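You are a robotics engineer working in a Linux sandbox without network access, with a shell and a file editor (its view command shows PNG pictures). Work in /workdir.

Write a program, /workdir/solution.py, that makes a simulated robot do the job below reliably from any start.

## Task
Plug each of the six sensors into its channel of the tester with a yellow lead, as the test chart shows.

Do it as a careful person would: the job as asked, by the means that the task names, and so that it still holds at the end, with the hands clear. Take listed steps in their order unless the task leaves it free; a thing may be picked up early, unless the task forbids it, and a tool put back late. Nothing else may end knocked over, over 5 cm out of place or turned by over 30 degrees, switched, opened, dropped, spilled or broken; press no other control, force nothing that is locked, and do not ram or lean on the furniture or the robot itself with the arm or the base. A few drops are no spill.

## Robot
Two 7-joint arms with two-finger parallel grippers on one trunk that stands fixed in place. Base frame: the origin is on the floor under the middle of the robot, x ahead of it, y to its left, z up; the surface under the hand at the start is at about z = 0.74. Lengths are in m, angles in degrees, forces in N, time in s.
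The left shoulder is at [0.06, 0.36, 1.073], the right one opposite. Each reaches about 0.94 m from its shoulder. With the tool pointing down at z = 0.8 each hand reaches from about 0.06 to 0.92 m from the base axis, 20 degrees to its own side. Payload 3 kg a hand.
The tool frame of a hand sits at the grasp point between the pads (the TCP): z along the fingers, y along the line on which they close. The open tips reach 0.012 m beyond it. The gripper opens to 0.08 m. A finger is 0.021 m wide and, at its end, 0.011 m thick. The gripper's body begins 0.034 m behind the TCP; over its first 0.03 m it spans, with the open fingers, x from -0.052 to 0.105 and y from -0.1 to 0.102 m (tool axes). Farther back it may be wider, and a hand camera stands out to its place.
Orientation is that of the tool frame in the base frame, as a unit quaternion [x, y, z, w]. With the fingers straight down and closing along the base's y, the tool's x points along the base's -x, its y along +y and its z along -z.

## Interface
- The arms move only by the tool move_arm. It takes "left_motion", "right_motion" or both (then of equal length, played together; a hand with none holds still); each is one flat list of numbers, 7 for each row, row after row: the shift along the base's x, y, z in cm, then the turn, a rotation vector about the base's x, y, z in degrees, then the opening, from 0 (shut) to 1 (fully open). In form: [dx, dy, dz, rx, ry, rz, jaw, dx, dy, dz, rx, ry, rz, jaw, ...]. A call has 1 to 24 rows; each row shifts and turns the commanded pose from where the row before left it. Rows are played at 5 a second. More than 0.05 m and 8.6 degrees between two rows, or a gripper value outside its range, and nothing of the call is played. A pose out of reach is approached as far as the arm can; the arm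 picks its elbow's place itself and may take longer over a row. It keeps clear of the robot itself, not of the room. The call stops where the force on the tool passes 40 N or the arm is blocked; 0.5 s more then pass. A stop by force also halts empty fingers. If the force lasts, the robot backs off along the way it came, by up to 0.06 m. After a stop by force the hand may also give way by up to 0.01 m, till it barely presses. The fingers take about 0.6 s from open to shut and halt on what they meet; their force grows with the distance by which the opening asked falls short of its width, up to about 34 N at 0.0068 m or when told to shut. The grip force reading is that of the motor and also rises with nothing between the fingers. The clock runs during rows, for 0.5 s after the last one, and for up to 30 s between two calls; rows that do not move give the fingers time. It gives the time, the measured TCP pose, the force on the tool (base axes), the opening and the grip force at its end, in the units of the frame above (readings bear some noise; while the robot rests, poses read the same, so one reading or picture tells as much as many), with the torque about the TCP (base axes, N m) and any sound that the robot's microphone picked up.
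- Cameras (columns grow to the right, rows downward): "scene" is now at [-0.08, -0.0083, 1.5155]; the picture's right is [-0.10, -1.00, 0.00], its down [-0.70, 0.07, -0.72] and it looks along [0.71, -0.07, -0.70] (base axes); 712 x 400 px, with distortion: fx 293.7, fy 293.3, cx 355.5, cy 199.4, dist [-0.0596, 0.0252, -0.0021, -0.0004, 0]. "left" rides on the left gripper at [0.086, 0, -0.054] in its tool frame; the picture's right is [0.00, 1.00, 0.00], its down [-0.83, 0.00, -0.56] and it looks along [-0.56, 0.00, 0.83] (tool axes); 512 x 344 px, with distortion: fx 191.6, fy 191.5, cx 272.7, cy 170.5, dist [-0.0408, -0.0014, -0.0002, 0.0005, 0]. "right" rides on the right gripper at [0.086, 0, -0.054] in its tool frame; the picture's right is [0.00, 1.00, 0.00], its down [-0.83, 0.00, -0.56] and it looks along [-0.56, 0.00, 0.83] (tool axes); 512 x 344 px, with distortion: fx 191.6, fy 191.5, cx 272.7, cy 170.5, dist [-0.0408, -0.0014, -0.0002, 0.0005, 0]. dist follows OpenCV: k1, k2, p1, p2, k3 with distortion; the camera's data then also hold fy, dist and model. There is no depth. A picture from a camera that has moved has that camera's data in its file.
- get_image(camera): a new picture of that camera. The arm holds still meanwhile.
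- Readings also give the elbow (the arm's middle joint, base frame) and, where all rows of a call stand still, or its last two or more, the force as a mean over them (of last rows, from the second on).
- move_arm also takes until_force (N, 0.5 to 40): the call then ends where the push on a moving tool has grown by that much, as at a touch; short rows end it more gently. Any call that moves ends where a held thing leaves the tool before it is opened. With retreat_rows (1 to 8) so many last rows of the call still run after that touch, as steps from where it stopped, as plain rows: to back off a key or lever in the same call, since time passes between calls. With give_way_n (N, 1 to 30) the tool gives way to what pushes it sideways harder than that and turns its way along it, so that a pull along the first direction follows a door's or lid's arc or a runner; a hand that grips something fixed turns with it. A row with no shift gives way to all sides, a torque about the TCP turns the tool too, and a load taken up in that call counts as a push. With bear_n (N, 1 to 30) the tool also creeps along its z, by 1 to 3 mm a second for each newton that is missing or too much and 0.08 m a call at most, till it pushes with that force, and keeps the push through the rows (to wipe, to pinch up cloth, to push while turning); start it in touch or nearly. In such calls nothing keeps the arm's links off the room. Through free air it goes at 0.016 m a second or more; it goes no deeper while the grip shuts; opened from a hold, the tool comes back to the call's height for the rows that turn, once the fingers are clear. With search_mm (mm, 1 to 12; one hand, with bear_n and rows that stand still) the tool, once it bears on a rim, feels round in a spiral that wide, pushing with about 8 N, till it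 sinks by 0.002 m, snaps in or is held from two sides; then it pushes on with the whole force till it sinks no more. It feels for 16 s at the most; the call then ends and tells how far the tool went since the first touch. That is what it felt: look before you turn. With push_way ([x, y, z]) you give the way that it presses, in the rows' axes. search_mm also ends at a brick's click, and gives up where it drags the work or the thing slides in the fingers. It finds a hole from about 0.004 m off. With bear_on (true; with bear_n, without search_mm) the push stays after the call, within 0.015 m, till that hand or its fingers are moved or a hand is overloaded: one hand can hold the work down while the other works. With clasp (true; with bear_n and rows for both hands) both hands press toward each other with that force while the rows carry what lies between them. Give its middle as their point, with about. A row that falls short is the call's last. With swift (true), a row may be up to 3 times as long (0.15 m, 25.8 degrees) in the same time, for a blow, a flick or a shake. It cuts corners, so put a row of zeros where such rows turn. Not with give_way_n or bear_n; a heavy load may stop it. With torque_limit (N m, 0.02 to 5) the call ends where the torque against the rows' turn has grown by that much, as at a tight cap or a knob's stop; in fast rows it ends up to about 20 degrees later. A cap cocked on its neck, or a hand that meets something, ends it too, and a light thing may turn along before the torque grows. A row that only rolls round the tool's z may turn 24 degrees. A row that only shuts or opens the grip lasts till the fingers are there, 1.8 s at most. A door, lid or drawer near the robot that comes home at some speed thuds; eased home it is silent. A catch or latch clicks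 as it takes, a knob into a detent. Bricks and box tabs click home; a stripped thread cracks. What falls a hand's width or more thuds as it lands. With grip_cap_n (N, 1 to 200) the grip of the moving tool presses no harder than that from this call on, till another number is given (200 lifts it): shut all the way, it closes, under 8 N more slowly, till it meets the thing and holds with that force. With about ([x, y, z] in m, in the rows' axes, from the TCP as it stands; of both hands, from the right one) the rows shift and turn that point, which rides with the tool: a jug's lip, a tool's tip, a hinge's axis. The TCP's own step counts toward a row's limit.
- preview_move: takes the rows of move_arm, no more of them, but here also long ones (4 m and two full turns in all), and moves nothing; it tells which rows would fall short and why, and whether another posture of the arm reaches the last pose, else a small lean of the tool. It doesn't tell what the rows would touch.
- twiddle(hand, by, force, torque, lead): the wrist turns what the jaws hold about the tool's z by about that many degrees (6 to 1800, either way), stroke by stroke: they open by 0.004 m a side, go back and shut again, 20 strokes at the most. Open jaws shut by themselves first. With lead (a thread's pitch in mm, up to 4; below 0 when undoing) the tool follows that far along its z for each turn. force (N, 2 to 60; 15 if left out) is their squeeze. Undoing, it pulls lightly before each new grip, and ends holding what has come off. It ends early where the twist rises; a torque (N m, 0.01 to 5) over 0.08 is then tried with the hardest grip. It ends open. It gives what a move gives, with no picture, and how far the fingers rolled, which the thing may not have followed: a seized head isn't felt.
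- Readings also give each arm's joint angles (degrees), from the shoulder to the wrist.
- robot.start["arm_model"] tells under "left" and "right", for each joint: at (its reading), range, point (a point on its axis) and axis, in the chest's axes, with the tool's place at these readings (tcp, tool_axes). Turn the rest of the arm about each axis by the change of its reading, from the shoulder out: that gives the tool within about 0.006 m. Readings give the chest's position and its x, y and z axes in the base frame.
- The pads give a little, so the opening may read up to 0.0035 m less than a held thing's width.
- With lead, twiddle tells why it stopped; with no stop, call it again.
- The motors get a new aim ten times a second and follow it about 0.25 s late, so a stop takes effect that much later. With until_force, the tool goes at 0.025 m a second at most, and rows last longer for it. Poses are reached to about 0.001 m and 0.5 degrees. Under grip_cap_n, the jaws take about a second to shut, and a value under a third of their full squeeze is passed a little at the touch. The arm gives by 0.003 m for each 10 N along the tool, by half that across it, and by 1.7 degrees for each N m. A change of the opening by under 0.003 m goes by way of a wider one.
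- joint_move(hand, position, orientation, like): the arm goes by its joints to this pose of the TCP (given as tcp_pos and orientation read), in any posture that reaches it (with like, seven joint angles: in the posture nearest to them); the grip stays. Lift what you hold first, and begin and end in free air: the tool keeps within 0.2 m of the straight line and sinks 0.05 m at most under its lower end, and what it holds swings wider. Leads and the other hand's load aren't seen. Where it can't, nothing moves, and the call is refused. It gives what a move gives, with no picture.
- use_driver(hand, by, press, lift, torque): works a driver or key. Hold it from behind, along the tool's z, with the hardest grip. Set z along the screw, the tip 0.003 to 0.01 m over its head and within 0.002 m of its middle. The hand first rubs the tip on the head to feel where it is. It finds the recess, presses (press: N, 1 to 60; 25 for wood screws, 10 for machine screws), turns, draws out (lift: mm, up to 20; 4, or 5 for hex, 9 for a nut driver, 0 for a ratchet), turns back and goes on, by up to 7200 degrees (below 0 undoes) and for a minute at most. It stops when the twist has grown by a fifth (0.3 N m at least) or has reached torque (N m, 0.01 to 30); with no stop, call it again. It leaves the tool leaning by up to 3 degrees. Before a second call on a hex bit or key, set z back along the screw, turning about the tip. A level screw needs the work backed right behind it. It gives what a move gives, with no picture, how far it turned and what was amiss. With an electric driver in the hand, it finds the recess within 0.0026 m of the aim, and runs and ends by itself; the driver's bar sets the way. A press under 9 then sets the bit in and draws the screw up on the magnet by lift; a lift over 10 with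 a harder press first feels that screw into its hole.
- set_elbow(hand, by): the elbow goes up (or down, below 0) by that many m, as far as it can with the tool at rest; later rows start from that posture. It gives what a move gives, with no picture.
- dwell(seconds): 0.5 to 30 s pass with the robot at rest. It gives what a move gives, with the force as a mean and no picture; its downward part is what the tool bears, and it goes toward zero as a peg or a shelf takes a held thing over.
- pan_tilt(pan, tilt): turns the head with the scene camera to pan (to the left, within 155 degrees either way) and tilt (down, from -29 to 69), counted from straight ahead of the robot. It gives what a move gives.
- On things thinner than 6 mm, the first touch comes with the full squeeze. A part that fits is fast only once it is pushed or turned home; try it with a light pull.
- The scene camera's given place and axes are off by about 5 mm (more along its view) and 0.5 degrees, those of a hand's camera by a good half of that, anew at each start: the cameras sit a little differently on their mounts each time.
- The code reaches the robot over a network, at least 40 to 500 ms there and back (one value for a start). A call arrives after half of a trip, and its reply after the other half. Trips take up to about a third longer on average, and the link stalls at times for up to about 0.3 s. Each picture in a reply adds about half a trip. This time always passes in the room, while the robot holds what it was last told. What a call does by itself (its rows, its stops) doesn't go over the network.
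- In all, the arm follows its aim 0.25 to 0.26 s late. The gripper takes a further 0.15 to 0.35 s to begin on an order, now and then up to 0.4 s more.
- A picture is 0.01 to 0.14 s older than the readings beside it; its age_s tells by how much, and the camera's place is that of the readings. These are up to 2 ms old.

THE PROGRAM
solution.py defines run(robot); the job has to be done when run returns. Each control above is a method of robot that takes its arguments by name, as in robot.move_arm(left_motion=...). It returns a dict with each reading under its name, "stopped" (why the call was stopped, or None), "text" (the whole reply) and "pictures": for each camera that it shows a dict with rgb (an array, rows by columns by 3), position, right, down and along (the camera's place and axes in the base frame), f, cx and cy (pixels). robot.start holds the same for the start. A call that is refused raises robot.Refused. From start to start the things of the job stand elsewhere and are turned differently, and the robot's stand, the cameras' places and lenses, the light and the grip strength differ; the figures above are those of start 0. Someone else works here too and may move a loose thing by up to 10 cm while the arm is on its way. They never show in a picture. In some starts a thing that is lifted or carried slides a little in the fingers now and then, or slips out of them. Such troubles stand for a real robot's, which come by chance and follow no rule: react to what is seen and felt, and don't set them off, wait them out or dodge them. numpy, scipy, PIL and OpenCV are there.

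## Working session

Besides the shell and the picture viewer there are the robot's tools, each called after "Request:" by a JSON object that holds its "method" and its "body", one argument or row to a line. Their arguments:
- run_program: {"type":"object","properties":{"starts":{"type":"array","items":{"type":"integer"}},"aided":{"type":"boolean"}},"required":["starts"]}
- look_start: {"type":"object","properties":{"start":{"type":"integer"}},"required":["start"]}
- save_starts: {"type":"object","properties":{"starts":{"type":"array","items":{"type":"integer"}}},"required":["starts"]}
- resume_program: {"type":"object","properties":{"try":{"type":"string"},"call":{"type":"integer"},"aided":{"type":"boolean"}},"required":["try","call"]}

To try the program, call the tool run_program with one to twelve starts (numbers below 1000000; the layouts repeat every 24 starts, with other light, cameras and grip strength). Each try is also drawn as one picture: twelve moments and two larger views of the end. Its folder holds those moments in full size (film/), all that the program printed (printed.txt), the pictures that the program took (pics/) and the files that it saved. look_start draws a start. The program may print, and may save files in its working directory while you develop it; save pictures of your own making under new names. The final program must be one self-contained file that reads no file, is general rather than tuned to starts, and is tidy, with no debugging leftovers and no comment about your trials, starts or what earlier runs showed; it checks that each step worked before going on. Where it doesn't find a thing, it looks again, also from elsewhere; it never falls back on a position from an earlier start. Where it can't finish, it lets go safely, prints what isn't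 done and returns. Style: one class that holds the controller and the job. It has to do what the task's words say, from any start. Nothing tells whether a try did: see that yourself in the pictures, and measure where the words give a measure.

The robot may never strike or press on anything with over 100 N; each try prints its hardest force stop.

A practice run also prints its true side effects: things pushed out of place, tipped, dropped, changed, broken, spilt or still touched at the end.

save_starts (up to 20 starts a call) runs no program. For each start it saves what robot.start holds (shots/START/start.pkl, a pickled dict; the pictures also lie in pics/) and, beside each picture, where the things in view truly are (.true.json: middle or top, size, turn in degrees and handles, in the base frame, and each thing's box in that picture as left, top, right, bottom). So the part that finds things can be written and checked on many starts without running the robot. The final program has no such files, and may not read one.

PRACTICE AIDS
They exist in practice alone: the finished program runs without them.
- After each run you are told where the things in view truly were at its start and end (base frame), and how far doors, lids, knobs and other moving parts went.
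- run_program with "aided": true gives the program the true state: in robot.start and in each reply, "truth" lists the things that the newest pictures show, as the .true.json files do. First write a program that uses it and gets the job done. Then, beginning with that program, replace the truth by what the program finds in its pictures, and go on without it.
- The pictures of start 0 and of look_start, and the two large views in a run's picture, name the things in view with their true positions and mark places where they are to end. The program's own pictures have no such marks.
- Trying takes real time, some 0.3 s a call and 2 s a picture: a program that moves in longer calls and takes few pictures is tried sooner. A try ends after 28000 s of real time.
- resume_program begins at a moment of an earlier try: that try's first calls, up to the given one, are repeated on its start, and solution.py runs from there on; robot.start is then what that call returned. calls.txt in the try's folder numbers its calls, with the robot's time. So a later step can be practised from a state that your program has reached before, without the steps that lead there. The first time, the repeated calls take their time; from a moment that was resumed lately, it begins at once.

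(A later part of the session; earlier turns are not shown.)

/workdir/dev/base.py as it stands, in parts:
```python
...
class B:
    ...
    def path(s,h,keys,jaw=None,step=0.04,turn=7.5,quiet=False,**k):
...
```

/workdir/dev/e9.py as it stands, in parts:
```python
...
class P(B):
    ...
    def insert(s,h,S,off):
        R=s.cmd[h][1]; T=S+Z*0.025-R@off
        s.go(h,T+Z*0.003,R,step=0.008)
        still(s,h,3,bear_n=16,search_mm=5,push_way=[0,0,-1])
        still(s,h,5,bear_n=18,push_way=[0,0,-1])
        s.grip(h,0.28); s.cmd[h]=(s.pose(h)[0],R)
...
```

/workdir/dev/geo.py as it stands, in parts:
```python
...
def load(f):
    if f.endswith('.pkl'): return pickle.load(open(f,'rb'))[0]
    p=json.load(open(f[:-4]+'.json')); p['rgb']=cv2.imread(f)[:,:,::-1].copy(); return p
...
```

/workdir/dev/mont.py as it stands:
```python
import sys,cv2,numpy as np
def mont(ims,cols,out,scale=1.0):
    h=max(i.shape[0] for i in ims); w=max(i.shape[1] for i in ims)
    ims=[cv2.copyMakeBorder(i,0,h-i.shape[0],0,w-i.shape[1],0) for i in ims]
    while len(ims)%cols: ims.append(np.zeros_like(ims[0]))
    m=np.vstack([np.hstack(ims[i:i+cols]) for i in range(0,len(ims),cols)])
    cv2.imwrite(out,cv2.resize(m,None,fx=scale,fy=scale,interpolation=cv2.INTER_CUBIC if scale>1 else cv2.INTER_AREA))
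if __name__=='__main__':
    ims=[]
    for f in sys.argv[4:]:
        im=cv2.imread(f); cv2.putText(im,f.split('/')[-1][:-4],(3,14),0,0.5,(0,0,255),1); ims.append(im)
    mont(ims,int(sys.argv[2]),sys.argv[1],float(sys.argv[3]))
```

Request:
{"method": "run_program", "body": {
  "starts": [24,48,72,96,120,144],
  "aided": true
}}

```text
start 24: the program ran to its end; ended at 408 s after 153 calls; force stops 7, the hardest at 43 N; side effects: none; picture: runs/013_start24/film.png
truly, at the start (base frame, m): test lead middle [0.631, 0.305, 0.745]; test plug middle [0.576, 0.197, 0.747], turned -12.0 degrees; test plug middle [0.623, 0.188, 0.747], turned 3.0 degrees; test lead middle [0.691, 0.323, 0.743]; test plug middle [0.705, 0.205, 0.747], turned 115.0 degrees; test plug middle [0.748, 0.218, 0.747], turned 81.0 degrees; test lead middle [0.838, 0.327, 0.743]; test plug middle [0.813, 0.21, 0.747], turned 96.0 degrees; test plug middle [0.861, 0.209, 0.747], turned 76.0 degrees; test lead middle [0.556, -0.323, 0.743]; test plug middle [0.569, -0.205, 0.747], turned -56.0 degrees; test plug middle [0.615, -0.22, 0.747], turned -95.0 degrees; test lead middle [0.739, -0.351, 0.743]; test plug middle [0.721, -0.233, 0.747], turned -87.0 degrees; test plug middle [0.769, -0.235, 0.747], turned -106.0 degrees; test lead middle [0.818, -0.364, 0.743]
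truly, at the end (base frame, m): test lead middle [0.694, 0.053, 0.779]; test plug middle [0.761, 0.121, 0.809], turned -99.0 degrees; test plug middle [0.671, 0.176, 0.747], turned 4.0 degrees; test lead middle [0.693, 0.046, 0.779]; test plug middle [0.757, 0.099, 0.81], turned -92.0 degrees; test plug middle [0.701, 0.183, 0.747], turned -8.0 degrees; test lead middle [0.838, 0.327, 0.743]; test plug middle [0.813, 0.21, 0.747], turned 96.0 degrees; test plug middle [0.861, 0.209, 0.747], turned 76.0 degrees; test lead middle [0.715, -0.074, 0.754]; test plug middle [0.732, -0.14, 0.76], turned 81.0 degrees; test plug middle [0.69, -0.214, 0.747], turned -11.0 degrees; test lead middle [0.683, -0.1, 0.791]; test plug middle [0.782, -0.168, 0.811], turned 124.0 degrees; test plug middle [0.663, -0.214, 0.759], turned 136.0 degrees; test lead middle [0.818, -0.364, 0.743]
542  0.8322] err [-0.3 -0.2 -0.1] rot [0.1 0.  0.1] F [-0.4, -0.7, 0.4] M [-0.01, 0.0, 0.02] w 0.0001 J [   7   38   26  118 -138   52  -33]
  >> ['the right tool went since the first touch: [-0.0015, 0.0002, -0.0008]', 'stopped in row 3 (right hand): the force on the tool passed its limit at 40 N (the readings are from after the stop); the commanded pose is now the measured one']
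still {'bear_n': 16, 'search_mm': 5, 'push_way': [0, 0, -1]} t 354.1 [ 0.6442 -0.054   0.8157] [-0.1, -0.3, 1.0] [0.01, -0.04, 0.03]
still {'bear_n': 18, 'push_way': [0, 0, -1]} t 355.6 [ 0.6441 -0.054   0.8155] [-4.4, -3.8, 19.4] [0.06, -0.08, 0.01]
grip 0.0001 0.0 [0.4, 0.1, -0.3]
  >> ['stopped in row 2 (right hand): the force on the tool passed its limit at 43 N (the readings are from after the stop); the commanded pose is now the measured one']
r t 362.7 [ 0.644  -0.054   0.8155] err [ 59.9   0.  -10. ] rot 1.0 J [   9   40   24  117 -139   54  -31] 0.0001
  >> ['left hand out of reach, approached as far as the arm can: row 1 (row 1: the arm is stretched; short by 0.003 m and 6.0 degrees)']
l t 363.5 [0.7174 0.2507 1.2658] err [-62.6 208.7 404.8] rot 94.2 J [  4  38  11  33  -4 113  20] 0.0126
l t 377.2 at [0.7773 0.0404 0.8397] err [-2.4 -1.9 -2.8] rot [-0.   0.1 -0. ] F [0.5, 0.3, 1.1] M [0.02, -0.01, 0.01] w 0.0126 J [20 67  8 46 -4 71 33]
  >> ['the left tool went since the first touch: [-0.0004, -0.0047, -0.0035]']
still {'bear_n': 16, 'search_mm': 5, 'push_way': [0, 0, -1]} t 394.8 [0.7771 0.0357 0.8268] [-2.8, 0.5, 8.6] [0.04, -0.11, 0.02]
still {'bear_n': 18, 'push_way': [0, 0, -1]} t 396.4 [0.7774 0.0351 0.8252] [-5.3, 1.0, 16.8] [0.07, -0.15, 0.05]
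grip 0.0225 0.4 [-0.4, -0.2, -0.1]
  >> ['stopped in row 6 (right hand): the force on the tool passed its limit at 42 N (the readings are from after the stop); the commanded pose is now the measured one']
l t 399.9 [0.7791 0.0492 0.8207] err [  1.5 -45.6 -24. ] rot 61.3 J [12 72 14 42 11 73 49] 0.0223
r t 399.9 [ 0.6439 -0.0541  0.8155] err [ 39.9  -0.1 -50. ] rot 0.8 J [   9   40   24  117 -139   54  -31] 0.0001
l t 403.7 [0.738  0.298  0.9496] err [-2.  -2.  -0.4] rot 0.2 J [-28  40  25  91  46  69  59] 0.0223
r t 403.7 [ 0.5785 -0.0304  1.0013] err [-1.5 -0.4  1.3] rot 0.3 J [   7    9   29  128 -109   36  -51] 0.022
l t 407.5 [0.5483 0.3473 1.0999] err [-1.7 -2.7 -0.1] rot 0.4 J [-21 -12  22 127   5  64  -3] 0.0223
r t 407.5 [ 0.5495 -0.3486  1.102 ] err [-0.5  1.4  2. ] rot 0.2 J [ -4 -10  12 126 -19  68 -75] 0.022

start 48: the program ran to its end; ended at 403 s after 152 calls; force stops 1, the hardest at 41 N; side effects: none; picture: runs/013_start48/film.png
truly, at the start (base frame, m): test lead middle [0.631, 0.305, 0.745]; test plug middle [0.576, 0.197, 0.747], turned -12.0 degrees; test plug middle [0.623, 0.188, 0.747], turned 3.0 degrees; test lead middle [0.691, 0.323, 0.743]; test plug middle [0.705, 0.205, 0.747], turned 115.0 degrees; test plug middle [0.748, 0.218, 0.747], turned 81.0 degrees; test lead middle [0.838, 0.327, 0.743]; test plug middle [0.813, 0.21, 0.747], turned 96.0 degrees; test plug middle [0.861, 0.209, 0.747], turned 76.0 degrees; test lead middle [0.556, -0.323, 0.743]; test plug middle [0.569, -0.205, 0.747], turned -56.0 degrees; test plug middle [0.615, -0.22, 0.747], turned -95.0 degrees; test lead middle [0.739, -0.351, 0.743]; test plug middle [0.721, -0.233, 0.747], turned -87.0 degrees; test plug middle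 [0.769, -0.235, 0.747], turned -106.0 degrees; test lead middle [0.818, -0.364, 0.743]
truly, at the end (base frame, m): test lead middle [0.726, 0.141, 0.792]; test plug middle [0.65, 0.09, 0.817], turned -91.0 degrees; test plug middle [0.874, 0.207, 0.758], turned -143.0 degrees; test lead middle [0.652, -0.12, 0.799]; test plug middle [0.65, -0.055, 0.817], turned -89.0 degrees; test plug middle [0.583, -0.247, 0.748], turned 109.0 degrees; test lead middle [0.837, 0.327, 0.743]; test plug middle [0.814, 0.209, 0.747], turned 105.0 degrees; test plug middle [0.859, 0.21, 0.747], turned -166.0 degrees; test lead middle [0.728, -0.028, 0.772]; test plug middle [0.708, -0.179, 0.747], turned -96.0 degrees; test plug middle [0.785, -0.062, 0.811], turned 108.0 degrees; test lead middle [0.705, -0.136, 0.799]; test plug middle [0.65, -0.006, 0.817], turned 90.0 degrees; test plug middle [0.763, -0.306, 0.747], turned 76.0 degrees; test lead middle [0.818, -0.364, 0.743]
anded pose is now the measured one']
r t 342.5 at [0.6056 0.0186 0.8847] err [-40.4  72.6  52.5] rot [ 0.1 -1.3  0.6] F [0.7, -0.2, -0.1] M [0.02, 0.0, 0.01] w 0.0126 J [  14   33   29  119 -127   55  -38]
r t 345.8 at [ 0.6444 -0.0529  0.8324] err [-1.6  1.2  1.3] rot [-0.   0.1 -0.2] F [0.0, 0.5, 1.0] M [0.03, 0.0, 0.02] w 0.0126 J [  10   37   24  118 -139   52  -31]
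  >> ['the right tool went since the first touch: [-0.0006, -0.001, -0.0058]', 'heard: snap', 'stopped in row 3 (right hand): it sank and bears again, or is held from two sides; the commanded pose is now the measured one']
still {'bear_n': 16, 'search_mm': 5, 'push_way': [0, 0, -1]} t 354.4 [ 0.6458 -0.0546  0.8177] [1.1, -0.5, -0.2] [0.03, -0.05, 0.0]
still {'bear_n': 18, 'push_way': [0, 0, -1]} t 356.1 [ 0.6457 -0.0544  0.8176] [-3.9, -3.6, 17.7] [-0.08, 0.02, -0.01]
grip 0.0225 0.1 [0.2, -0.4, 0.8]
r t 359.1 [ 0.5868 -0.0543  0.8196] err [ 1.2  0.1 -8. ] rot 2.3 J [  12   34   24  127 -138   59  -24] 0.0225
  >> ['left hand out of reach, approached as far as the arm can: row 1 (row 1: the arm is stretched; short by 0.002 m and 6.0 degrees)']
l t 360.0 [0.7191 0.2382 1.247 ] err [-60.9 196.2 386. ] rot 93.8 J [  3  45  22  23 -12 119  22] 0.0
l t 373.4 at [0.7821 0.0447 0.8437] err [0.6 2.1 1.4] rot [-0.  -0.  -0.1] F [0.0, -0.1, -1.2] M [0.0, 0.01, 0.0] w 0.0 J [ 17  74  18  32 -12  80  33]
  >> ['left hand out of reach, approached as far as the arm can: row 3 (row 3: the arm is stretched; short by 0.0 m and 0.0 degrees)', 'the left tool went since the first touch: [-0.0112, -0.0013, 0.0001]']
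still {'bear_n': 16, 'search_mm': 5, 'push_way': [0, 0, -1]} t 388.5 [0.7708 0.043  0.8152] [3.6, -7.9, 9.3] [-0.01, -0.08, -0.1]
still {'bear_n': 18, 'push_way': [0, 0, -1]} t 390.2 [0.7708 0.0431 0.8151] [-3.3, -5.2, 18.5] [0.09, -0.07, -0.03]
grip 0.0217 0.0 [0.2, -1.3, 1.8]
l t 396.0 [0.769  0.1067 0.8238] err [ -1.6   4.2 -11.9] rot 3.5 J [-16  63  36  80  39  46  67] 0.0219
r t 396.0 [ 0.5444 -0.0542  0.8704] err [-2.4  0.1  0.8] rot 0.2 J [  12   23   27  135 -130   55  -28] 0.0225
l t 397.9 [0.7418 0.3009 0.9464] err [ 1.8  0.9 -3.6] rot 0.3 J [-36  45  37  91  38  65  63] 0.0219
r t 397.9 [ 0.5787 -0.031   1.0015] err [-1.3 -1.   1.5] rot 0.3 J [   9    9   27  128 -109   35  -52] 0.0225
l t 402.9 [0.5502 0.3511 1.0984] err [ 0.2  1.1 -1.6] rot 0.3 J [-37 -14  36 127   9  65  -6] 0.0219
r t 402.9 [ 0.5481 -0.3489  1.1009] err [-1.9  1.1  0.9] rot 0.3 J [ -3 -10  10 126 -20  67 -75] 0.0225

start 72: the program ran to its end; ended at 367 s after 152 calls; force stops 5, the hardest at 45 N; side effects: none; picture: runs/013_start72/film.png
truly, at the start (base frame, m): test lead middle [0.631, 0.305, 0.745]; test plug middle [0.576, 0.197, 0.747], turned -12.0 degrees; test plug middle [0.623, 0.188, 0.747], turned 3.0 degrees; test lead middle [0.691, 0.323, 0.743]; test plug middle [0.705, 0.205, 0.747], turned 115.0 degrees; test plug middle [0.748, 0.218, 0.747], turned 81.0 degrees; test lead middle [0.838, 0.327, 0.743]; test plug middle [0.813, 0.21, 0.747], turned 96.0 degrees; test plug middle [0.861, 0.209, 0.747], turned 76.0 degrees; test lead middle [0.556, -0.323, 0.743]; test plug middle [0.569, -0.205, 0.747], turned -56.0 degrees; test plug middle [0.615, -0.22, 0.747], turned -95.0 degrees; test lead middle [0.739, -0.351, 0.743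]; test plug middle [0.721, -0.233, 0.747], turned -87.0 degrees; test plug middle [0.769, -0.235, 0.747], turned -106.0 degrees; test lead middle [0.818, -0.364, 0.743]
truly, at the end (base frame, m): test lead middle [0.734, 0.015, 0.774]; test plug middle [0.836, 0.044, 0.81], turned -120.0 degrees; test plug middle [0.698, 0.159, 0.747], turned -1.0 degrees; test lead middle [0.717, 0.038, 0.78]; test plug middle [0.783, 0.065, 0.81], turned -128.0 degrees; test plug middle [0.676, 0.178, 0.747], turned -3.0 degrees; test lead middle [0.838, 0.327, 0.743]; test plug middle [0.813, 0.21, 0.747], turned 96.0 degrees; test plug middle [0.861, 0.209, 0.747], turned 76.0 degrees; test lead middle [0.658, -0.092, 0.789]; test plug middle [0.756, -0.099, 0.811], turned 153.0 degrees; test plug middle [0.682, -0.219, 0.757], turned 150.0 degrees; test lead middle [0.688, -0.103, 0.803]; test plug middle [0.792, -0.108, 0.811], turned 158.0 degrees; test plug middle [0.711, -0.24, 0.752], turned 123.0 degrees; test lead middle [0.818, -0.364, 0.743]
imit at 44 N (the readings are from after the stop); the commanded pose is now the measured one']
r t 304.6 at [0.6199 0.0135 0.8917] err [-24.5  67.6  59.7] rot [ 0.4 -1.1  1.1] F [3.1, 9.2, 13.0] M [-0.25, 0.06, 0.02] w 0.0127 J [   9   34   32  118 -132   55  -38]
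  >> ['the right tool went since the first touch: [0.0138, 0.0342, -0.016]', 'stopped in row 3 (right hand): it sank and bears again, or is held from two sides; the commanded pose is now the measured one']
still {'bear_n': 16, 'search_mm': 5, 'push_way': [0, 0, -1]} t 318.4 [0.634  0.0473 0.8752] [1.4, 3.7, 6.5] [-0.11, 0.04, -0.01]
still {'bear_n': 18, 'push_way': [0, 0, -1]} t 319.9 [0.6344 0.049  0.866 ] [2.8, 5.7, 10.6] [-0.15, 0.01, 0.05]
grip 0.0227 0.1 [-0.8, -0.3, 0.1]
r t 323.3 [0.5719 0.0435 0.8698] err [ -2.9  -7.4 -10.4] rot 2.7 J [  16   35   32  120 -124   61  -36] 0.0227
  >> ['left hand out of reach, approached as far as the arm can: row 1 (row 1: the arm is stretched; short by 0.002 m and 6.0 degrees)']
l t 324.0 [0.7263 0.2311 1.2305] err [-53.7 189.1 369.5] rot 93.5 J [  4  45  18  27  -9 116  22] 0.0124
l t 336.7 at [0.7804 0.0442 0.8399] err [-1.2  1.6 -1.2] rot [-0.1  0.   0.6] F [-0.3, 0.3, -0.1] M [-0.01, -0.03, 0.02] w 0.0124 J [18 76 13 29 -8 81 33]
  >> ['left hand out of reach, approached as far as the arm can: row 3 (row 3: the arm is stretched; short by 0.0 m and 0.0 degrees)', 'the left tool went since the first touch: [0.0027, 0.0055, -0.0002]']
still {'bear_n': 16, 'search_mm': 5, 'push_way': [0, 0, -1]} t 354.4 [0.7832 0.0498 0.8311] [-2.1, 2.6, 8.1] [0.1, -0.07, 0.04]
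still {'bear_n': 18, 'push_way': [0, 0, -1]} t 356.0 [0.7832 0.0497 0.8308] [-6.4, 4.7, 17.2] [0.12, -0.1, 0.03]
grip 0.0225 0.0 [0.3, 0.3, 0.4]
  >> ['left hand out of reach, approached as far as the arm can: row 2 (row 2: the arm is stretched; short by 0.002 m and 8.0 degrees)']
l t 359.5 [0.7822 0.0518 0.8279] err [ -1.3 -57.8 -23.2] rot 85.4 J [17 80 15 25 -4 82 36] 0.0232
r t 359.5 [0.5695 0.0461 0.8726] err [ 37.6   2.6 -47.2] rot 2.7 J [  16   35   33  120 -123   62  -36] 0.0227
l t 363.5 [0.7395 0.3016 0.9421] err [-0.5  1.6 -7.9] rot 0.8 J [-28  42  26  90  45  69  59] 0.0225
r t 363.5 [ 0.5815 -0.0314  1.0019] err [ 1.5 -1.4  1.9] rot 0.2 J [   4   10   32  128 -110   36  -52] 0.0227
l t 367.5 [0.5486 0.3487 1.1012] err [-1.4 -1.3  1.2] rot 0.3 J [-26 -13  26 127   6  65  -4] 0.0225
r t 367.5 [ 0.5492 -0.351   1.1031] err [-0.8 -1.   3.1] rot 0.3 J [ -8 -10  15 126 -18  68 -76] 0.0227

start 96: the program ran to its end; ended at 397 s after 152 calls; force stops 0; side effects: none; picture: runs/013_start96/film.png
truly, at the start (base frame, m): test lead middle [0.631, 0.305, 0.745]; test plug middle [0.576, 0.197, 0.747], turned -12.0 degrees; test plug middle [0.623, 0.188, 0.747], turned 3.0 degrees; test lead middle [0.691, 0.323, 0.743]; test plug middle [0.705, 0.205, 0.747], turned 115.0 degrees; test plug middle [0.748, 0.218, 0.747], turned 81.0 degrees; test lead middle [0.838, 0.327, 0.743]; test plug middle [0.813, 0.21, 0.747], turned 96.0 degrees; test plug middle [0.861, 0.209, 0.747], turned 76.0 degrees; test lead middle [0.556, -0.323, 0.743]; test plug middle [0.569, -0.205, 0.747], turned -56.0 degrees; test plug middle [0.615, -0.22, 0.747], turned -95.0 degrees; test lead middle [0.739, -0.351, 0.743]; test plug middle [0.721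, -0.233, 0.747], turned -87.0 degrees; test plug middle [0.769, -0.235, 0.747], turned -106.0 degrees; test lead middle [0.818, -0.364, 0.743]
truly, at the end (base frame, m): test lead middle [0.712, 0.232, 0.779]; test plug middle [0.688, 0.185, 0.749], turned 49.0 degrees; test plug middle [0.798, 0.199, 0.749], turned 149.0 degrees; test lead middle [0.647, 0.099, 0.804]; test plug middle [0.649, -0.054, 0.817], turned 0.0 degrees; test plug middle [0.684, 0.279, 0.747], turned -63.0 degrees; test lead middle [0.838, 0.327, 0.743]; test plug middle [0.819, 0.21, 0.747], turned -179.0 degrees; test plug middle [0.852, 0.21, 0.747], turned 73.0 degrees; test lead middle [0.74, -0.057, 0.775]; test plug middle [0.705, -0.209, 0.747], turned 8.0 degrees; test plug middle [0.799, -0.113, 0.811], turned 48.0 degrees; test lead middle [0.597, -0.091, 0.785]; test plug middle [0.651, -0.009, 0.82], turned 4.0 degrees; test plug middle [0.63, -0.126, 0.771], turned 166.0 degrees; test lead middle [0.818, -0.364, 0.743]
8   86 -109   62  -66] 0.0128
  >> ['heard: thud, thud, thud', 'stopped in row 17 (left hand): the held thing left the tool; the commanded pose is now the measured one']
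r t 336.0 at [0.6045 0.0562 0.8963] err [-40.7 110.2  61.7] rot [-0.4  0.  -0.4] F [0.0, -0.4, 0.1] M [-0.01, 0.0, 0.03] w 0.0128 J [  14   35   33  114 -122   57  -44]
r t 340.4 at [ 0.6455 -0.0532  0.8337] err [0.3 0.8 0.1] rot [-0.1  0.   0.1] F [0.5, 1.7, 0.9] M [-0.03, 0.0, -0.02] w 0.0128 J [   8   38   26  118 -137   52  -33]
  >> ['the right tool went since the first touch: [-0.0002, 0.0001, -0.0065]', 'heard: snap', 'stopped in row 3 (right hand): it sank and bears again, or is held from two sides; the commanded pose is now the measured one']
still {'bear_n': 16, 'search_mm': 5, 'push_way': [0, 0, -1]} t 344.4 [ 0.6453 -0.0539  0.8215] [1.0, -0.2, 1.4] [-0.04, 0.05, -0.02]
still {'bear_n': 18, 'push_way': [0, 0, -1]} t 346.2 [ 0.6454 -0.0537  0.8213] [-3.6, -2.3, 17.4] [-0.08, 0.06, 0.01]
grip 0.0229 0.1 [0.4, 0.6, 0.6]
r t 349.7 [ 0.5867 -0.0536  0.8245] err [ 1.4  0.  -6.9] rot 0.8 J [  10   34   26  127 -137   58  -28] 0.0227
  >> ['left hand out of reach, approached as far as the arm can: row 1 (row 1: the arm is stretched; short by 0.002 m and 6.0 degrees)']
l t 350.7 [0.7131 0.2529 1.2625] err [-66.9 210.9 401.5] rot 91.8 J [  0  43  27  26 -16 119  25] 0.0
l t 366.0 at [0.7808 0.0419 0.8431] err [-0.4 -0.7  0.1] rot [-0.  -0.  -0.1] F [0.3, 0.3, 0.6] M [-0.05, -0.02, 0.0] w 0.0 J [ 16  73  20  35 -14  78  37]
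  >> ['the left tool went since the first touch: [-0.0122, 0.0002, 0.0]']
still {'bear_n': 16, 'search_mm': 5, 'push_way': [0, 0, -1]} t 381.0 [0.7683 0.0418 0.8151] [5.2, -5.5, 7.8] [0.02, -0.11, -0.09]
still {'bear_n': 18, 'push_way': [0, 0, -1]} t 382.9 [0.7683 0.0418 0.8151] [-2.5, -3.8, 18.5] [0.12, -0.04, 0.0]
grip 0.0216 0.0 [1.5, -2.8, 3.0]
l t 388.4 [0.7651 0.105  0.8227] err [ -4.1   3.9 -12.8] rot 3.7 J [-18  64  40  81  35  44  69] 0.0221
r t 388.4 [ 0.5459 -0.0534  0.8742] err [-0.8  0.2 -0.3] rot 0.4 J [  10   23   29  135 -130   56  -28] 0.0227
l t 391.2 [0.7394 0.2986 0.9508] err [-0.6 -1.4  0.8] rot 0.2 J [-40  46  42  92  34  63  65] 0.0221
r t 391.2 [ 0.578  -0.0315  0.9989] err [-2.  -1.5 -1.1] rot 0.3 J [   7    9   30  129 -110   36  -50] 0.0227
l t 396.9 [0.5504 0.3502 1.0992] err [ 0.4  0.2 -0.8] rot 0.3 J [-43 -15  41 126  11  65  -7] 0.0221
r t 396.9 [ 0.5497 -0.3505  1.0993] err [-0.3 -0.5 -0.7] rot 0.3 J [ -5 -10  12 126 -19  68 -75] 0.0227

start 120: the program ran to its end; ended at 322 s after 144 calls; force stops 0; side effects: none; picture: runs/013_start120/film.png
truly, at the start (base frame, m): test lead middle [0.631, 0.305, 0.745]; test plug middle [0.576, 0.197, 0.747], turned -12.0 degrees; test plug middle [0.623, 0.188, 0.747], turned 3.0 degrees; test lead middle [0.691, 0.323, 0.743]; test plug middle [0.705, 0.205, 0.747], turned 115.0 degrees; test plug middle [0.748, 0.218, 0.747], turned 81.0 degrees; test lead middle [0.838, 0.327, 0.743]; test plug middle [0.813, 0.21, 0.747], turned 96.0 degrees; test plug middle [0.861, 0.209, 0.747], turned 76.0 degrees; test lead middle [0.556, -0.323, 0.743]; test plug middle [0.569, -0.205, 0.747], turned -56.0 degrees; test plug middle [0.615, -0.22, 0.747], turned -95.0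 degrees; test lead middle [0.739, -0.351, 0.743]; test plug middle [0.721, -0.233, 0.747], turned -87.0 degrees; test plug middle [0.769, -0.235, 0.747], turned -106.0 degrees; test lead middle [0.818, -0.364, 0.743]
truly, at the end (base frame, m): test lead middle [0.696, -0.014, 0.836]; test plug middle [0.78, -0.006, 0.817], turned -91.0 degrees; test plug middle [0.649, 0.09, 0.818], turned 0.0 degrees; test lead middle [0.748, -0.062, 0.869]; test plug middle [0.779, 0.043, 0.818], turned -89.0 degrees; test plug middle [0.65, -0.054, 0.817], turned 0.0 degrees; test lead middle [0.838, 0.327, 0.743]; test plug middle [0.813, 0.21, 0.747], turned 96.0 degrees; test plug middle [0.861, 0.209, 0.747], turned 76.0 degrees; test lead middle [0.697, -0.041, 0.839]; test plug middle [0.78, -0.052, 0.818], turned 99.0 degrees; test plug middle [0.65, -0.15, 0.817], turned 1.0 degrees; test lead middle [0.715, 0.087, 0.817]; test plug middle [0.828, 0.029, 0.809], turned 177.0 degrees; test plug middle [0.651, -0.006, 0.819], turned 4.0 degrees; test lead middle [0.818, -0.364, 0.743]
 -44] 0.013
l t 289.2 [0.7795 0.082  0.9848] err [-0.5  0.   3.8] rot 0.4 J [-11  47  31  79  45  55  74] 0.0124
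r t 289.2 [ 0.5915 -0.0538  0.8598] err [ 1.5  0.2 -1.2] rot 0.5 J [   4   30   32  128 -135   55  -32] 0.013
r t 292.7 at [ 0.6483 -0.0535  0.8313] err [ 1.2  0.5 -0.3] rot [0.4 0.1 0.2] F [-0.1, 0.2, -0.1] M [-0.01, -0.01, -0.02] w 0.013 J [   4   39   29  117 -139   53  -34]
r t 293.8 at [ 0.6481 -0.0536  0.83  ] err [ 1.   0.4 -0.6] rot [0.4 0.1 0.2] F [-0.3, -0.4, 0.4] M [0.0, 0.0, -0.02] w 0.013
  >> ['the right tool went since the first touch: [-0.0014, -0.0006, -0.0082]', 'heard: snap', 'stopped in row 3 (right hand): it sank and bears again, or is held from two sides; the commanded pose is now the measured one']
still {'bear_n': 16, 'search_mm': 5, 'push_way': [0, 0, -1]} t 297.6 [ 0.647  -0.0539  0.819 ] [0.1, 0.5, 0.3] [-0.01, 0.04, 0.02]
still {'bear_n': 18, 'push_way': [0, 0, -1]} t 299.4 [ 0.6468 -0.0539  0.819 ] [-4.2, -3.9, 19.5] [-0.07, 0.1, -0.02]
grip 0.0228 0.0 [0.1, -0.3, 0.1]
r t 302.9 [ 0.5859 -0.0527  0.8229] err [-0.9  1.2 -6.1] rot 0.5 J [   7   35   30  127 -138   59  -29] 0.0228
l t 304.5 [0.779  0.0434 0.8648] err [-1.   1.4  3.8] rot 0.4 J [-6 60 30 74 45 48 68] 0.0124
l t 306.2 at [0.7796 0.0542 0.8393] err [-0.4  0.2  4. ] rot [-0.3  0.2  0.2] F [-0.3, -0.8, 0.4] M [0.01, -0.01, 0.04] w 0.0124
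  >> ['the left tool went since the first touch: [0.0002, 0.0006, -0.0067]', 'heard: snap', 'stopped in row 3 (left hand): it sank and bears again, or is held from two sides; the commanded pose is now the measured one']
still {'bear_n': 16, 'search_mm': 5, 'push_way': [0, 0, -1]} t 310.3 [0.7801 0.0543 0.8236] [-0.9, 0.2, -0.1] [0.02, -0.01, 0.0]
still {'bear_n': 18, 'push_way': [0, 0, -1]} t 312.2 [0.7802 0.0545 0.8235] [-6.0, 2.2, 18.8] [-0.1, 0.16, -0.11]
grip 0.0228 0.3 [0.6, 0.0, -0.6]
l t 315.4 [0.7801 0.107  0.8359] err [-0.4 -7.9 -7.1] rot 2.0 J [-11  62  30  75  46  53  62] 0.0228
r t 315.4 [ 0.5489 -0.0527  0.8745] err [3.  0.  1.6] rot 0.2 J [   6   24   33  135 -131   56  -30] 0.0228
  >> ['heard: pop']
l t 317.4 [0.7406 0.3072 0.9493] err [ 0.6  7.2 -0.7] rot 0.4 J [-29  41  26  90  45  69  59] 0.0228
r t 317.4 [ 0.5805 -0.0296  0.9999] err [ 0.5  0.4 -0.1] rot 0.3 J [   3   10   34  128 -110   37  -52] 0.0228
l t 322.3 [0.5482 0.3515 1.099 ] err [-1.8  1.5 -1. ] rot 0.5 J [-23 -12  23 127   5  64  -3] 0.0228
r t 322.3 [ 0.5518 -0.3508  1.0998] err [ 1.8 -0.8 -0.2] rot 0.4 J [ -9 -10  16 126 -18  67 -76] 0.0228

start 144: the program ran to its end; ended at 303 s after 144 calls; force stops 0; side effects: none; picture: runs/013_start144/film.png
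truly, at the start (base frame, m): test lead middle [0.631, 0.305, 0.745]; test plug middle [0.576, 0.197, 0.747], turned -12.0 degrees; test plug middle [0.623, 0.188, 0.747], turned 3.0 degrees; test lead middle [0.691, 0.323, 0.743]; test plug middle [0.705, 0.205, 0.747], turned 115.0 degrees; test plug middle [0.748, 0.218, 0.747], turned 81.0 degrees; test lead middle [0.838, 0.327, 0.743]; test plug middle [0.813, 0.21, 0.747], turned 96.0 degrees; test plug middle [0.861, 0.209, 0.747], turned 76.0 degrees; test lead middle [0.556, -0.323, 0.743]; test plug middle [0.569, -0.205, 0.747], turned -56.0 degrees; test plug middle [0.615, -0.22, 0.747], turned -95.0 degrees; test lead middle [0.739, -0.351, 0.743]; test plug middle [0.721, -0.233, 0.747], turned -87.0 degrees; test plug middle [0.769, -0.235, 0.747], turned -106.0 degrees; test lead middle [0.818, -0.364, 0.743]
truly, at the end (base frame, m): test lead middle [0.683, -0.005, 0.889]; test plug middle [0.65, 0.09, 0.817], turned 0.0 degrees; test plug middle [0.78, -0.006, 0.817], turned -90.0 degrees; test lead middle [0.679, 0.034, 0.852]; test plug middle [0.649, -0.054, 0.817], turned 0.0 degrees; test plug middle [0.78, 0.042, 0.817], turned -92.0 degrees; test lead middle [0.838, 0.327, 0.743]; test plug middle [0.813, 0.21, 0.747], turned 96.0 degrees; test plug middle [0.861, 0.209, 0.747], turned 76.0 degrees; test lead middle [0.686, -0.053, 0.882]; test plug middle [0.65, -0.15, 0.817], turned 0.0 degrees; test plug middle [0.78, -0.055, 0.817], turned 90.0 degrees; test lead middle [0.68, -0.094, 0.851]; test plug middle [0.649, -0.006, 0.817], turned 0.0 degrees; test plug middle [0.78, -0.102, 0.817], turned 91.0 degrees; test lead middle [0.818, -0.364, 0.743]
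 34  128 -121   39  -44] 0.0124
l t 269.3 [0.7803 0.0816 0.9826] err [ 0.3 -0.4  1.6] rot 0.3 J [-11  48  32  79  44  55  74] 0.0126
r t 269.3 [ 0.5867 -0.0521  0.8615] err [-3.3  1.9  0.5] rot 0.3 J [   4   30   33  129 -135   56  -32] 0.0124
r t 272.8 at [ 0.642  -0.0519  0.8342] err [-2.6  2.1  0.1] rot [0.  0.1 0.2] F [-0.6, -0.7, -0.8] M [-0.04, 0.02, -0.04] w 0.0124 J [   4   39   30  118 -139   54  -35]
r t 273.8 at [ 0.6423 -0.0518  0.8334] err [-2.3  2.2  0.3] rot [0.  0.2 0.2] F [-0.1, -0.2, -0.9] M [-0.01, -0.01, 0.03] w 0.0124
  >> ['the right tool went since the first touch: [-0.0003, 0.0, -0.0076]', 'heard: snap', 'stopped in row 3 (right hand): it sank and bears again, or is held from two sides; the commanded pose is now the measured one']
still {'bear_n': 16, 'search_mm': 5, 'push_way': [0, 0, -1]} t 277.1 [ 0.6435 -0.0541  0.8212] [1.0, 0.6, -0.1] [0.03, 0.05, -0.03]
still {'bear_n': 18, 'push_way': [0, 0, -1]} t 278.9 [ 0.6433 -0.054   0.8211] [-5.3, -3.0, 18.5] [-0.06, 0.11, -0.01]
grip 0.0224 0.1 [-0.7, 0.2, -0.6]
r t 282.7 [ 0.5853 -0.0546  0.8235] err [ 2.  -0.6 -7.7] rot 0.9 J [   6   35   31  128 -138   60  -29] 0.0224
l t 284.4 [0.7813 0.0419 0.8617] err [ 1.3 -0.1  0.7] rot 0.2 J [-6 62 31 72 44 49 69] 0.0126
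l t 286.0 at [0.7811 0.0527 0.8366] err [ 1.1 -0.1  1.1] rot [ 0.1 -0.  -0.3] F [0.1, -0.7, -0.2] M [0.03, 0.01, 0.01] w 0.0126
  >> ['the left tool went since the first touch: [0.0, 0.0005, -0.0062]', 'heard: snap', 'stopped in row 3 (left hand): it sank and bears again, or is held from two sides; the commanded pose is now the measured one']
still {'bear_n': 16, 'search_mm': 5, 'push_way': [0, 0, -1]} t 290.7 [0.78   0.0525 0.8241] [1.6, -0.8, 0.2] [0.01, 0.0, 0.0]
still {'bear_n': 18, 'push_way': [0, 0, -1]} t 292.5 [0.7801 0.0527 0.824 ] [-7.1, 2.0, 18.3] [-0.03, 0.18, -0.1]
grip 0.0225 0.0 [-0.7, 0.8, -0.2]
l t 295.7 [0.7807 0.1115 0.834 ] err [-0.4 -1.3 -9.6] rot 1.6 J [-12  62  30  74  44  53  62] 0.0225
r t 295.7 [ 0.5453 -0.056   0.8716] err [ 0.  -1.4 -1.9] rot 0.1 J [   5   24   34  136 -131   57  -30] 0.0224
l t 297.7 [0.7383 0.3007 0.9491] err [-1.7  0.7 -0.9] rot 0.2 J [-30  41  28  91  45  68  59] 0.0225
r t 297.7 [ 0.5803 -0.0274  0.9999] err [ 0.3  2.6 -0.1] rot 0.3 J [   2   10   35  128 -110   37  -52] 0.0224
l t 302.4 [0.5485 0.3503 1.1017] err [-1.5  0.3  1.7] rot 0.2 J [-25 -13  24 127   6  65  -3] 0.0225
r t 302.4 [ 0.5506 -0.3488  1.101 ] err [0.6 1.2 1. ] rot 0.3 J [-10 -10  17 126 -18  67 -76] 0.0224
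```

```bash
cd /workdir; cat > dev/mq.py <<'E'
import sys,pickle,cv2,glob
sys.path.insert(0,'dev')
from mont import mont
ims=[]
for r in sys.argv[1].split(','):
  d=glob.glob('runs/%s'%r)[0]
  for n in sys.argv[4:]:
    im=pickle.load(open(f'{d}/{n}.pkl','rb'))[0]['rgb'][:,:,::-1].copy(); cv2.putText(im,r+' '+n,(3,14),0,0.5,(0,0,255),1); ims.append(im)
mont(ims,int(sys.argv[2]),'v/a.png',float(sys.argv[3]))
E
python3 dev/mq.py 013_start120,013_start144 4 0.95 0i 1i 2i 3i 0h 1h 2h 3h; for s in 24 48 72 96; do echo == $s; head -32 runs/013_start$s/printed.txt | cut -c1-200 | sed -n 7,26p; done
```

```text
== 24
r t 11.3 [ 0.5652 -0.2625  0.9571] err [-1.3  0.1  0.1] rot 0.1 J [-11   1  19 138  31  36 -88] 0.0129
r t 13.9 [ 0.6592 -0.2889  1.3095] err [-0.8  1.1 -0.5] rot 0.2 J [ -8  14  18  65  -5 101 -81] 0.0129
r t 18.2 [ 0.6586 -0.1785  1.3101] err [-1.4  1.5  0.1] rot 0.2 J [  2  21  21  56  -8 104 -69] 0.0129
l t 18.2 [ 0.5283 -0.2002  0.9809] err [-1.7 -0.2  0.9] rot 0.0 J [ 41  32  21 101 -98  59 -56] 0.0482
{'name': 'test plug', 'centre': [0.667, -0.248, 0.943], 'size': [0.014, 0.014, 0.05], 'yaw': 100.0, 'tilt': 2, 'foot_top_z': [0.918, 0.968]}
l t 24.0 [ 0.6117 -0.2575  0.9471] err [-1.1  0.1  1.1] rot 0.3 J [ 46  56  19  66 -92  67 -67] 0.0482
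{'name': 'test plug', 'centre': [0.667, -0.248, 0.943], 'size': [0.014, 0.014, 0.05], 'yaw': 100.0, 'tilt': 2, 'foot_top_z': [0.918, 0.968]}
l t 26.4 at [ 0.6615 -0.2496  0.9456] err [-0.6 -0.7 -0.4] rot [-0.1 -0.1  0.1] F [0.4, 0.0, 0.0] M [-0.01, 0.03, 0.01] w 0.0482
grip 0.0128 25.6 [-0.3, -0.4, 0.1]
{'name': 'test plug', 'centre': [0.667, -0.248, 0.943], 'size': [0.014, 0.014, 0.05], 'yaw': 100.0, 'tilt': 1, 'foot_top_z': [0.918, 0.968]}
r t 31.2 [ 0.7191 -0.2485  1.2701] err [-0.9  1.5  0.1] rot 0.4 J [  5  29   8  48  -4 103  11] 0.0127
l t 31.2 [ 0.6199 -0.2211  0.9803] err [-0.1 -1.1  0.3] rot 0.5 J [ 40  43  17  83 -98  54 -64] 0.0128
  >> ['right hand out of reach, approached as far as the arm can: row 2 (row 2: the arm is stretched; short by 0.004 m and 7.0 degrees)']
r t 32.5 [ 0.7189 -0.2502  1.2665] err [-21.1  19.8  46.5] rot 97.8 J [  8  45   6  20  -3 119  16] 0.0126
l t 32.5 [ 0.6168 -0.2213  0.9855] err [ 16.8  -1.3 -34.5] rot 0.1 J [ 40  42  17  84 -98  54 -64] 0.0128
  >> ['right hand out of reach, approached as far as the arm can: row 1 (row 1: the arm is stretched; short by 0.003 m and 5.0 degrees)']
r t 33.4 [ 0.7169 -0.2498  1.2635] err [ -63.1 -155.8  192.5] rot 94.8 J [  6  42   6  26  -2 117  19] 0.0126
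l t 33.4 [ 0.6169 -0.2204  0.9857] err [  6.9 -70.4 -15.3] rot 0.3 J [ 40  42  17  84 -98  53 -64] 0.0128
  >> ['right hand out of reach, approached as far as the arm can: row 1 (row 1: the arm is stretched; short by 0.002 m and 6.0 degrees)']
r t 34.2 [ 0.7159 -0.2498  1.2628] err [ -64.1 -155.8  281.8] rot 93.2 J [  6  41   7  27  -1 117  20] 0.0126
== 48
r t 10.2 [ 0.6129 -0.2794  0.9558] err [ 0.4 -1.8 -1.2] rot 0.3 J [-19   9  24 129  24  38 -86] 0.0126
r t 12.8 [ 0.6581 -0.2887  1.31  ] err [-1.9  1.3  0. ] rot 0.2 J [-12  15  24  65  -6 102 -80] 0.0126
r t 17.3 [ 0.6604 -0.1797  1.3096] err [ 0.4  0.3 -0.4] rot 0.2 J [ -1  22  27  55 -10 105 -69] 0.0126
l t 17.3 [ 0.532  -0.1987  0.9808] err [2.  1.3 0.8] rot 0.2 J [ 40  32  22 101 -99  59 -56] 0.0481
{'name': 'test plug', 'centre': [0.646, -0.248, 0.942], 'size': [0.014, 0.014, 0.05], 'yaw': 73.0, 'tilt': 2, 'foot_top_z': [0.917, 0.967]}
l t 24.2 [ 0.5939 -0.2318  0.9456] err [0.5 0.1 0.6] rot 0.2 J [  36   42   18   90 -115   39  -57] 0.0481
{'name': 'test plug', 'centre': [0.646, -0.248, 0.942], 'size': [0.014, 0.014, 0.05], 'yaw': 73.0, 'tilt': 2, 'foot_top_z': [0.917, 0.967]}
l t 26.2 at [ 0.6413 -0.2466  0.9459] err [ 0.1 -0.1  0.9] rot [0.  0.3 0.1] F [0.0, 0.7, 0.4] M [0.0, -0.02, 0.0] w 0.0481
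grip 0.0124 33.7 [0.9, -0.5, -0.7]
{'name': 'test plug', 'centre': [0.646, -0.248, 0.942], 'size': [0.014, 0.014, 0.05], 'yaw': 73.0, 'tilt': 2, 'foot_top_z': [0.917, 0.967]}
r t 31.3 [ 0.719  -0.2495  1.27  ] err [-1.   0.5  0. ] rot 0.2 J [  2  29  13  48  -6 103  12] 0.0126
l t 31.3 [ 0.6205 -0.2208  0.9799] err [ 0.5 -0.8 -0.1] rot 0.1 J [ 39  43  19  83 -99  54 -64] 0.0124
  >> ['right hand out of reach, approached as far as the arm can: row 2 (row 2: the arm is stretched; short by 0.004 m and 7.0 degrees)']
r t 32.6 [ 0.7193 -0.2506  1.2665] err [-20.7  19.4  46.5] rot 97.6 J [  5  40  11  28  -7 115  17] 0.0126
l t 32.6 [ 0.6173 -0.2209  0.9846] err [ 17.3  -0.9 -35.4] rot 0.2 J [ 39  43  19  84 -98  54 -64] 0.0124
  >> ['right hand out of reach, approached as far as the arm can: row 1 (row 1: the arm is stretched; short by 0.003 m and 7.0 degrees)']
r t 33.5 [ 0.7183 -0.251   1.2658] err [ -61.7 -157.   194.8] rot 96.4 J [  5  41  12  28  -6 116  18] 0.0126
l t 33.5 [ 0.6174 -0.2198  0.986 ] err [  7.4 -69.8 -15. ] rot 0.2 J [ 39  42  19  84 -98  54 -64] 0.0124
  >> ['right hand out of reach, approached as far as the arm can: row 1 (row 1: the arm is stretched; short by 0.003 m and 5.0 degrees)']
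r t 34.6 [ 0.7166 -0.2505  1.2632] err [ -63.4 -156.5  282.2] rot 94.1 J [  5  44  11  23  -5 119  20] 0.0126
== 72
r t 9.6 [ 0.5661 -0.2641  0.9569] err [-0.4 -1.5 -0.1] rot 0.3 J [-11   1  19 138  31  36 -89] 0.0122
r t 12.3 [ 0.6597 -0.2895  1.3108] err [-0.3  0.5  0.8] rot 0.2 J [ -9  15  21  64  -5 102  10] 0.0122
  >> ['right hand out of reach, approached as far as the arm can: row 14 (row 14: the arm is stretched; short by 0.004 m and 0.0 degrees)']
r t 15.8 [ 0.7034 -0.2401  1.3093] err [-6.6 -5.1 -0.7] rot 0.2 J [  3  37  20  29 -13 115  14] 0.0122
l t 15.8 [ 0.5316 -0.1668  0.9878] err [ 1.6 33.2  7.8] rot 7.0 J [ 42  28  18 104 -90  59 -57] 0.0478
{'name': 'test plug', 'centre': [0.63, -0.249, 0.942], 'size': [0.014, 0.014, 0.05], 'yaw': 8.0, 'tilt': 2, 'foot_top_z': [0.916, 0.967]}
l t 21.7 [ 0.5774 -0.2559  0.9451] err [1.9 0.8 0.1] rot 0.5 J [ 48  50  16  76 -92  65 -62] 0.0478
{'name': 'test plug', 'centre': [0.63, -0.249, 0.942], 'size': [0.014, 0.014, 0.05], 'yaw': 8.0, 'tilt': 2, 'foot_top_z': [0.916, 0.967]}
l t 23.5 at [ 0.6261 -0.2476  0.9446] err [ 1.1  2.1 -0.4] rot [-0.1 -0.4 -0.2] F [-0.2, -0.2, -1.0] M [-0.02, 0.02, 0.01] w 0.0478
grip 0.0125 36.9 [0.0, 0.6, 0.0]
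{'name': 'test plug', 'centre': [0.63, -0.247, 0.942], 'size': [0.014, 0.014, 0.05], 'yaw': 8.0, 'tilt': 1, 'foot_top_z': [0.917, 0.967]}
r t 25.9 [ 0.7199 -0.2493  1.2718] err [-0.1  0.7  1.8] rot 0.2 J [  1  30  15  47  -8 104  13] 0.0122
l t 25.9 [ 0.621  -0.2195  0.9789] err [ 1.   0.5 -1.1] rot 0.3 J [ 42  43  14  84 -97  52 -63] 0.0125
  >> ['right hand out of reach, approached as far as the arm can: row 2 (row 2: the arm is stretched; short by 0.004 m and 7.0 degrees)']
r t 27.2 [ 0.7204 -0.2507  1.2666] err [-19.6  19.3  46.6] rot 97.7 J [  5  41  12  27  -7 116  17] 0.0122
l t 27.2 [ 0.6184 -0.2187  0.9849] err [ 18.4   1.3 -35.1] rot 0.2 J [ 42  42  14  84 -97  52 -64] 0.0125
  >> ['right hand out of reach, approached as far as the arm can: row 1 (row 1: the arm is stretched; short by 0.003 m and 7.0 degrees)']
r t 28.1 [ 0.7199 -0.2511  1.2657] err [ -60.1 -157.1  194.7] rot 96.9 J [  5  40  10  29  -5 115  18] 0.0122
l t 28.1 [ 0.6184 -0.2179  0.9845] err [  8.4 -67.9 -16.5] rot 0.2 J [ 42  42  14  85 -97  52 -63] 0.0125
  >> ['right hand out of reach, approached as far as the arm can: row 1 (row 1: the arm is stretched; short by 0.003 m and 5.0 degrees)']
== 96
r t 11.3 [ 0.6125 -0.2774  0.955 ] err [-0.   0.2 -2. ] rot 0.2 J [-17   9  22 129  26  37 -87] 0.013
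r t 14.2 [ 0.6589 -0.2914  1.3085] err [-1.1 -1.4 -1.5] rot 0.3 J [ -9  14  20  66  -5 101   9] 0.0127
  >> ['right hand out of reach, approached as far as the arm can: row 15 (row 15: the arm is stretched; short by 0.007 m and 0.0 degrees)']
r t 18.6 [ 0.7039 -0.2375  1.3091] err [-6.1 -2.5 -0.9] rot 0.4 J [  5  39  18  25 -12 117  13] 0.0126
l t 18.6 [ 0.5297 -0.1987  0.9802] err [-0.3  1.3  0.2] rot 0.1 J [ 40  32  22 102 -99  59 -56] 0.0482
{'name': 'test plug', 'centre': [0.633, -0.231, 0.937], 'size': [0.014, 0.014, 0.05], 'yaw': -11.0, 'tilt': 2, 'foot_top_z': [0.912, 0.962]}
l t 25.2 [ 0.5782 -0.2185  0.9395] err [-0.8  2.  -0.5] rot 0.4 J [  38   40   19   94 -111   46  -56] 0.0482
{'name': 'test plug', 'centre': [0.633, -0.231, 0.937], 'size': [0.014, 0.014, 0.05], 'yaw': -11.0, 'tilt': 2, 'foot_top_z': [0.912, 0.962]}
l t 27.7 at [ 0.6273 -0.2297  0.9397] err [-0.8  0.3 -0.3] rot [0.3 0.2 0.2] F [-1.1, -0.4, 0.4] M [0.0, 0.0, 0.0] w 0.0482
grip 0.0129 21.0 [-0.2, -0.5, 0.1]
{'name': 'test plug', 'centre': [0.633, -0.231, 0.937], 'size': [0.014, 0.014, 0.05], 'yaw': -11.0, 'tilt': 1, 'foot_top_z': [0.912, 0.962]}
r t 31.4 [ 0.7189 -0.2491  1.2704] err [-1.1  0.9  0.4] rot 0.4 J [  0  30  18  48 -10 104  13] 0.0126
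l t 31.4 [ 0.6213 -0.2205  0.9789] err [ 1.3 -0.5 -1.1] rot 0.3 J [ 39  44  19  83 -99  54 -64] 0.0129
  >> ['right hand out of reach, approached as far as the arm can: row 2 (row 2: the arm is stretched; short by 0.004 m and 7.0 degrees)']
r t 33.2 [ 0.7188 -0.2511  1.2654] err [-21.2  18.9  45.4] rot 97.6 J [  4  40  14  30  -9 115  18] 0.0126
l t 33.2 [ 0.6178 -0.2209  0.9849] err [ 17.8  -0.9 -35.1] rot 0.2 J [ 39  43  19  84 -99  54 -64] 0.0129
  >> ['right hand out of reach, approached as far as the arm can: row 1 (row 1: the arm is stretched; short by 0.003 m and 5.0 degrees)']
r t 34.2 [ 0.7172 -0.2514  1.2634] err [ -62.8 -157.4  192.4] rot 94.9 J [  4  42  14  25  -8 117  20] 0.0126
l t 34.2 [ 0.6178 -0.22    0.9853] err [  7.8 -70.  -15.7] rot 0.2 J [ 39  42  19  84 -99  54 -64] 0.0129
  >> ['right hand out of reach, approached as far as the arm can: row 1 (row 1: the arm is stretched; short by 0.003 m and 6.0 degrees)']
```

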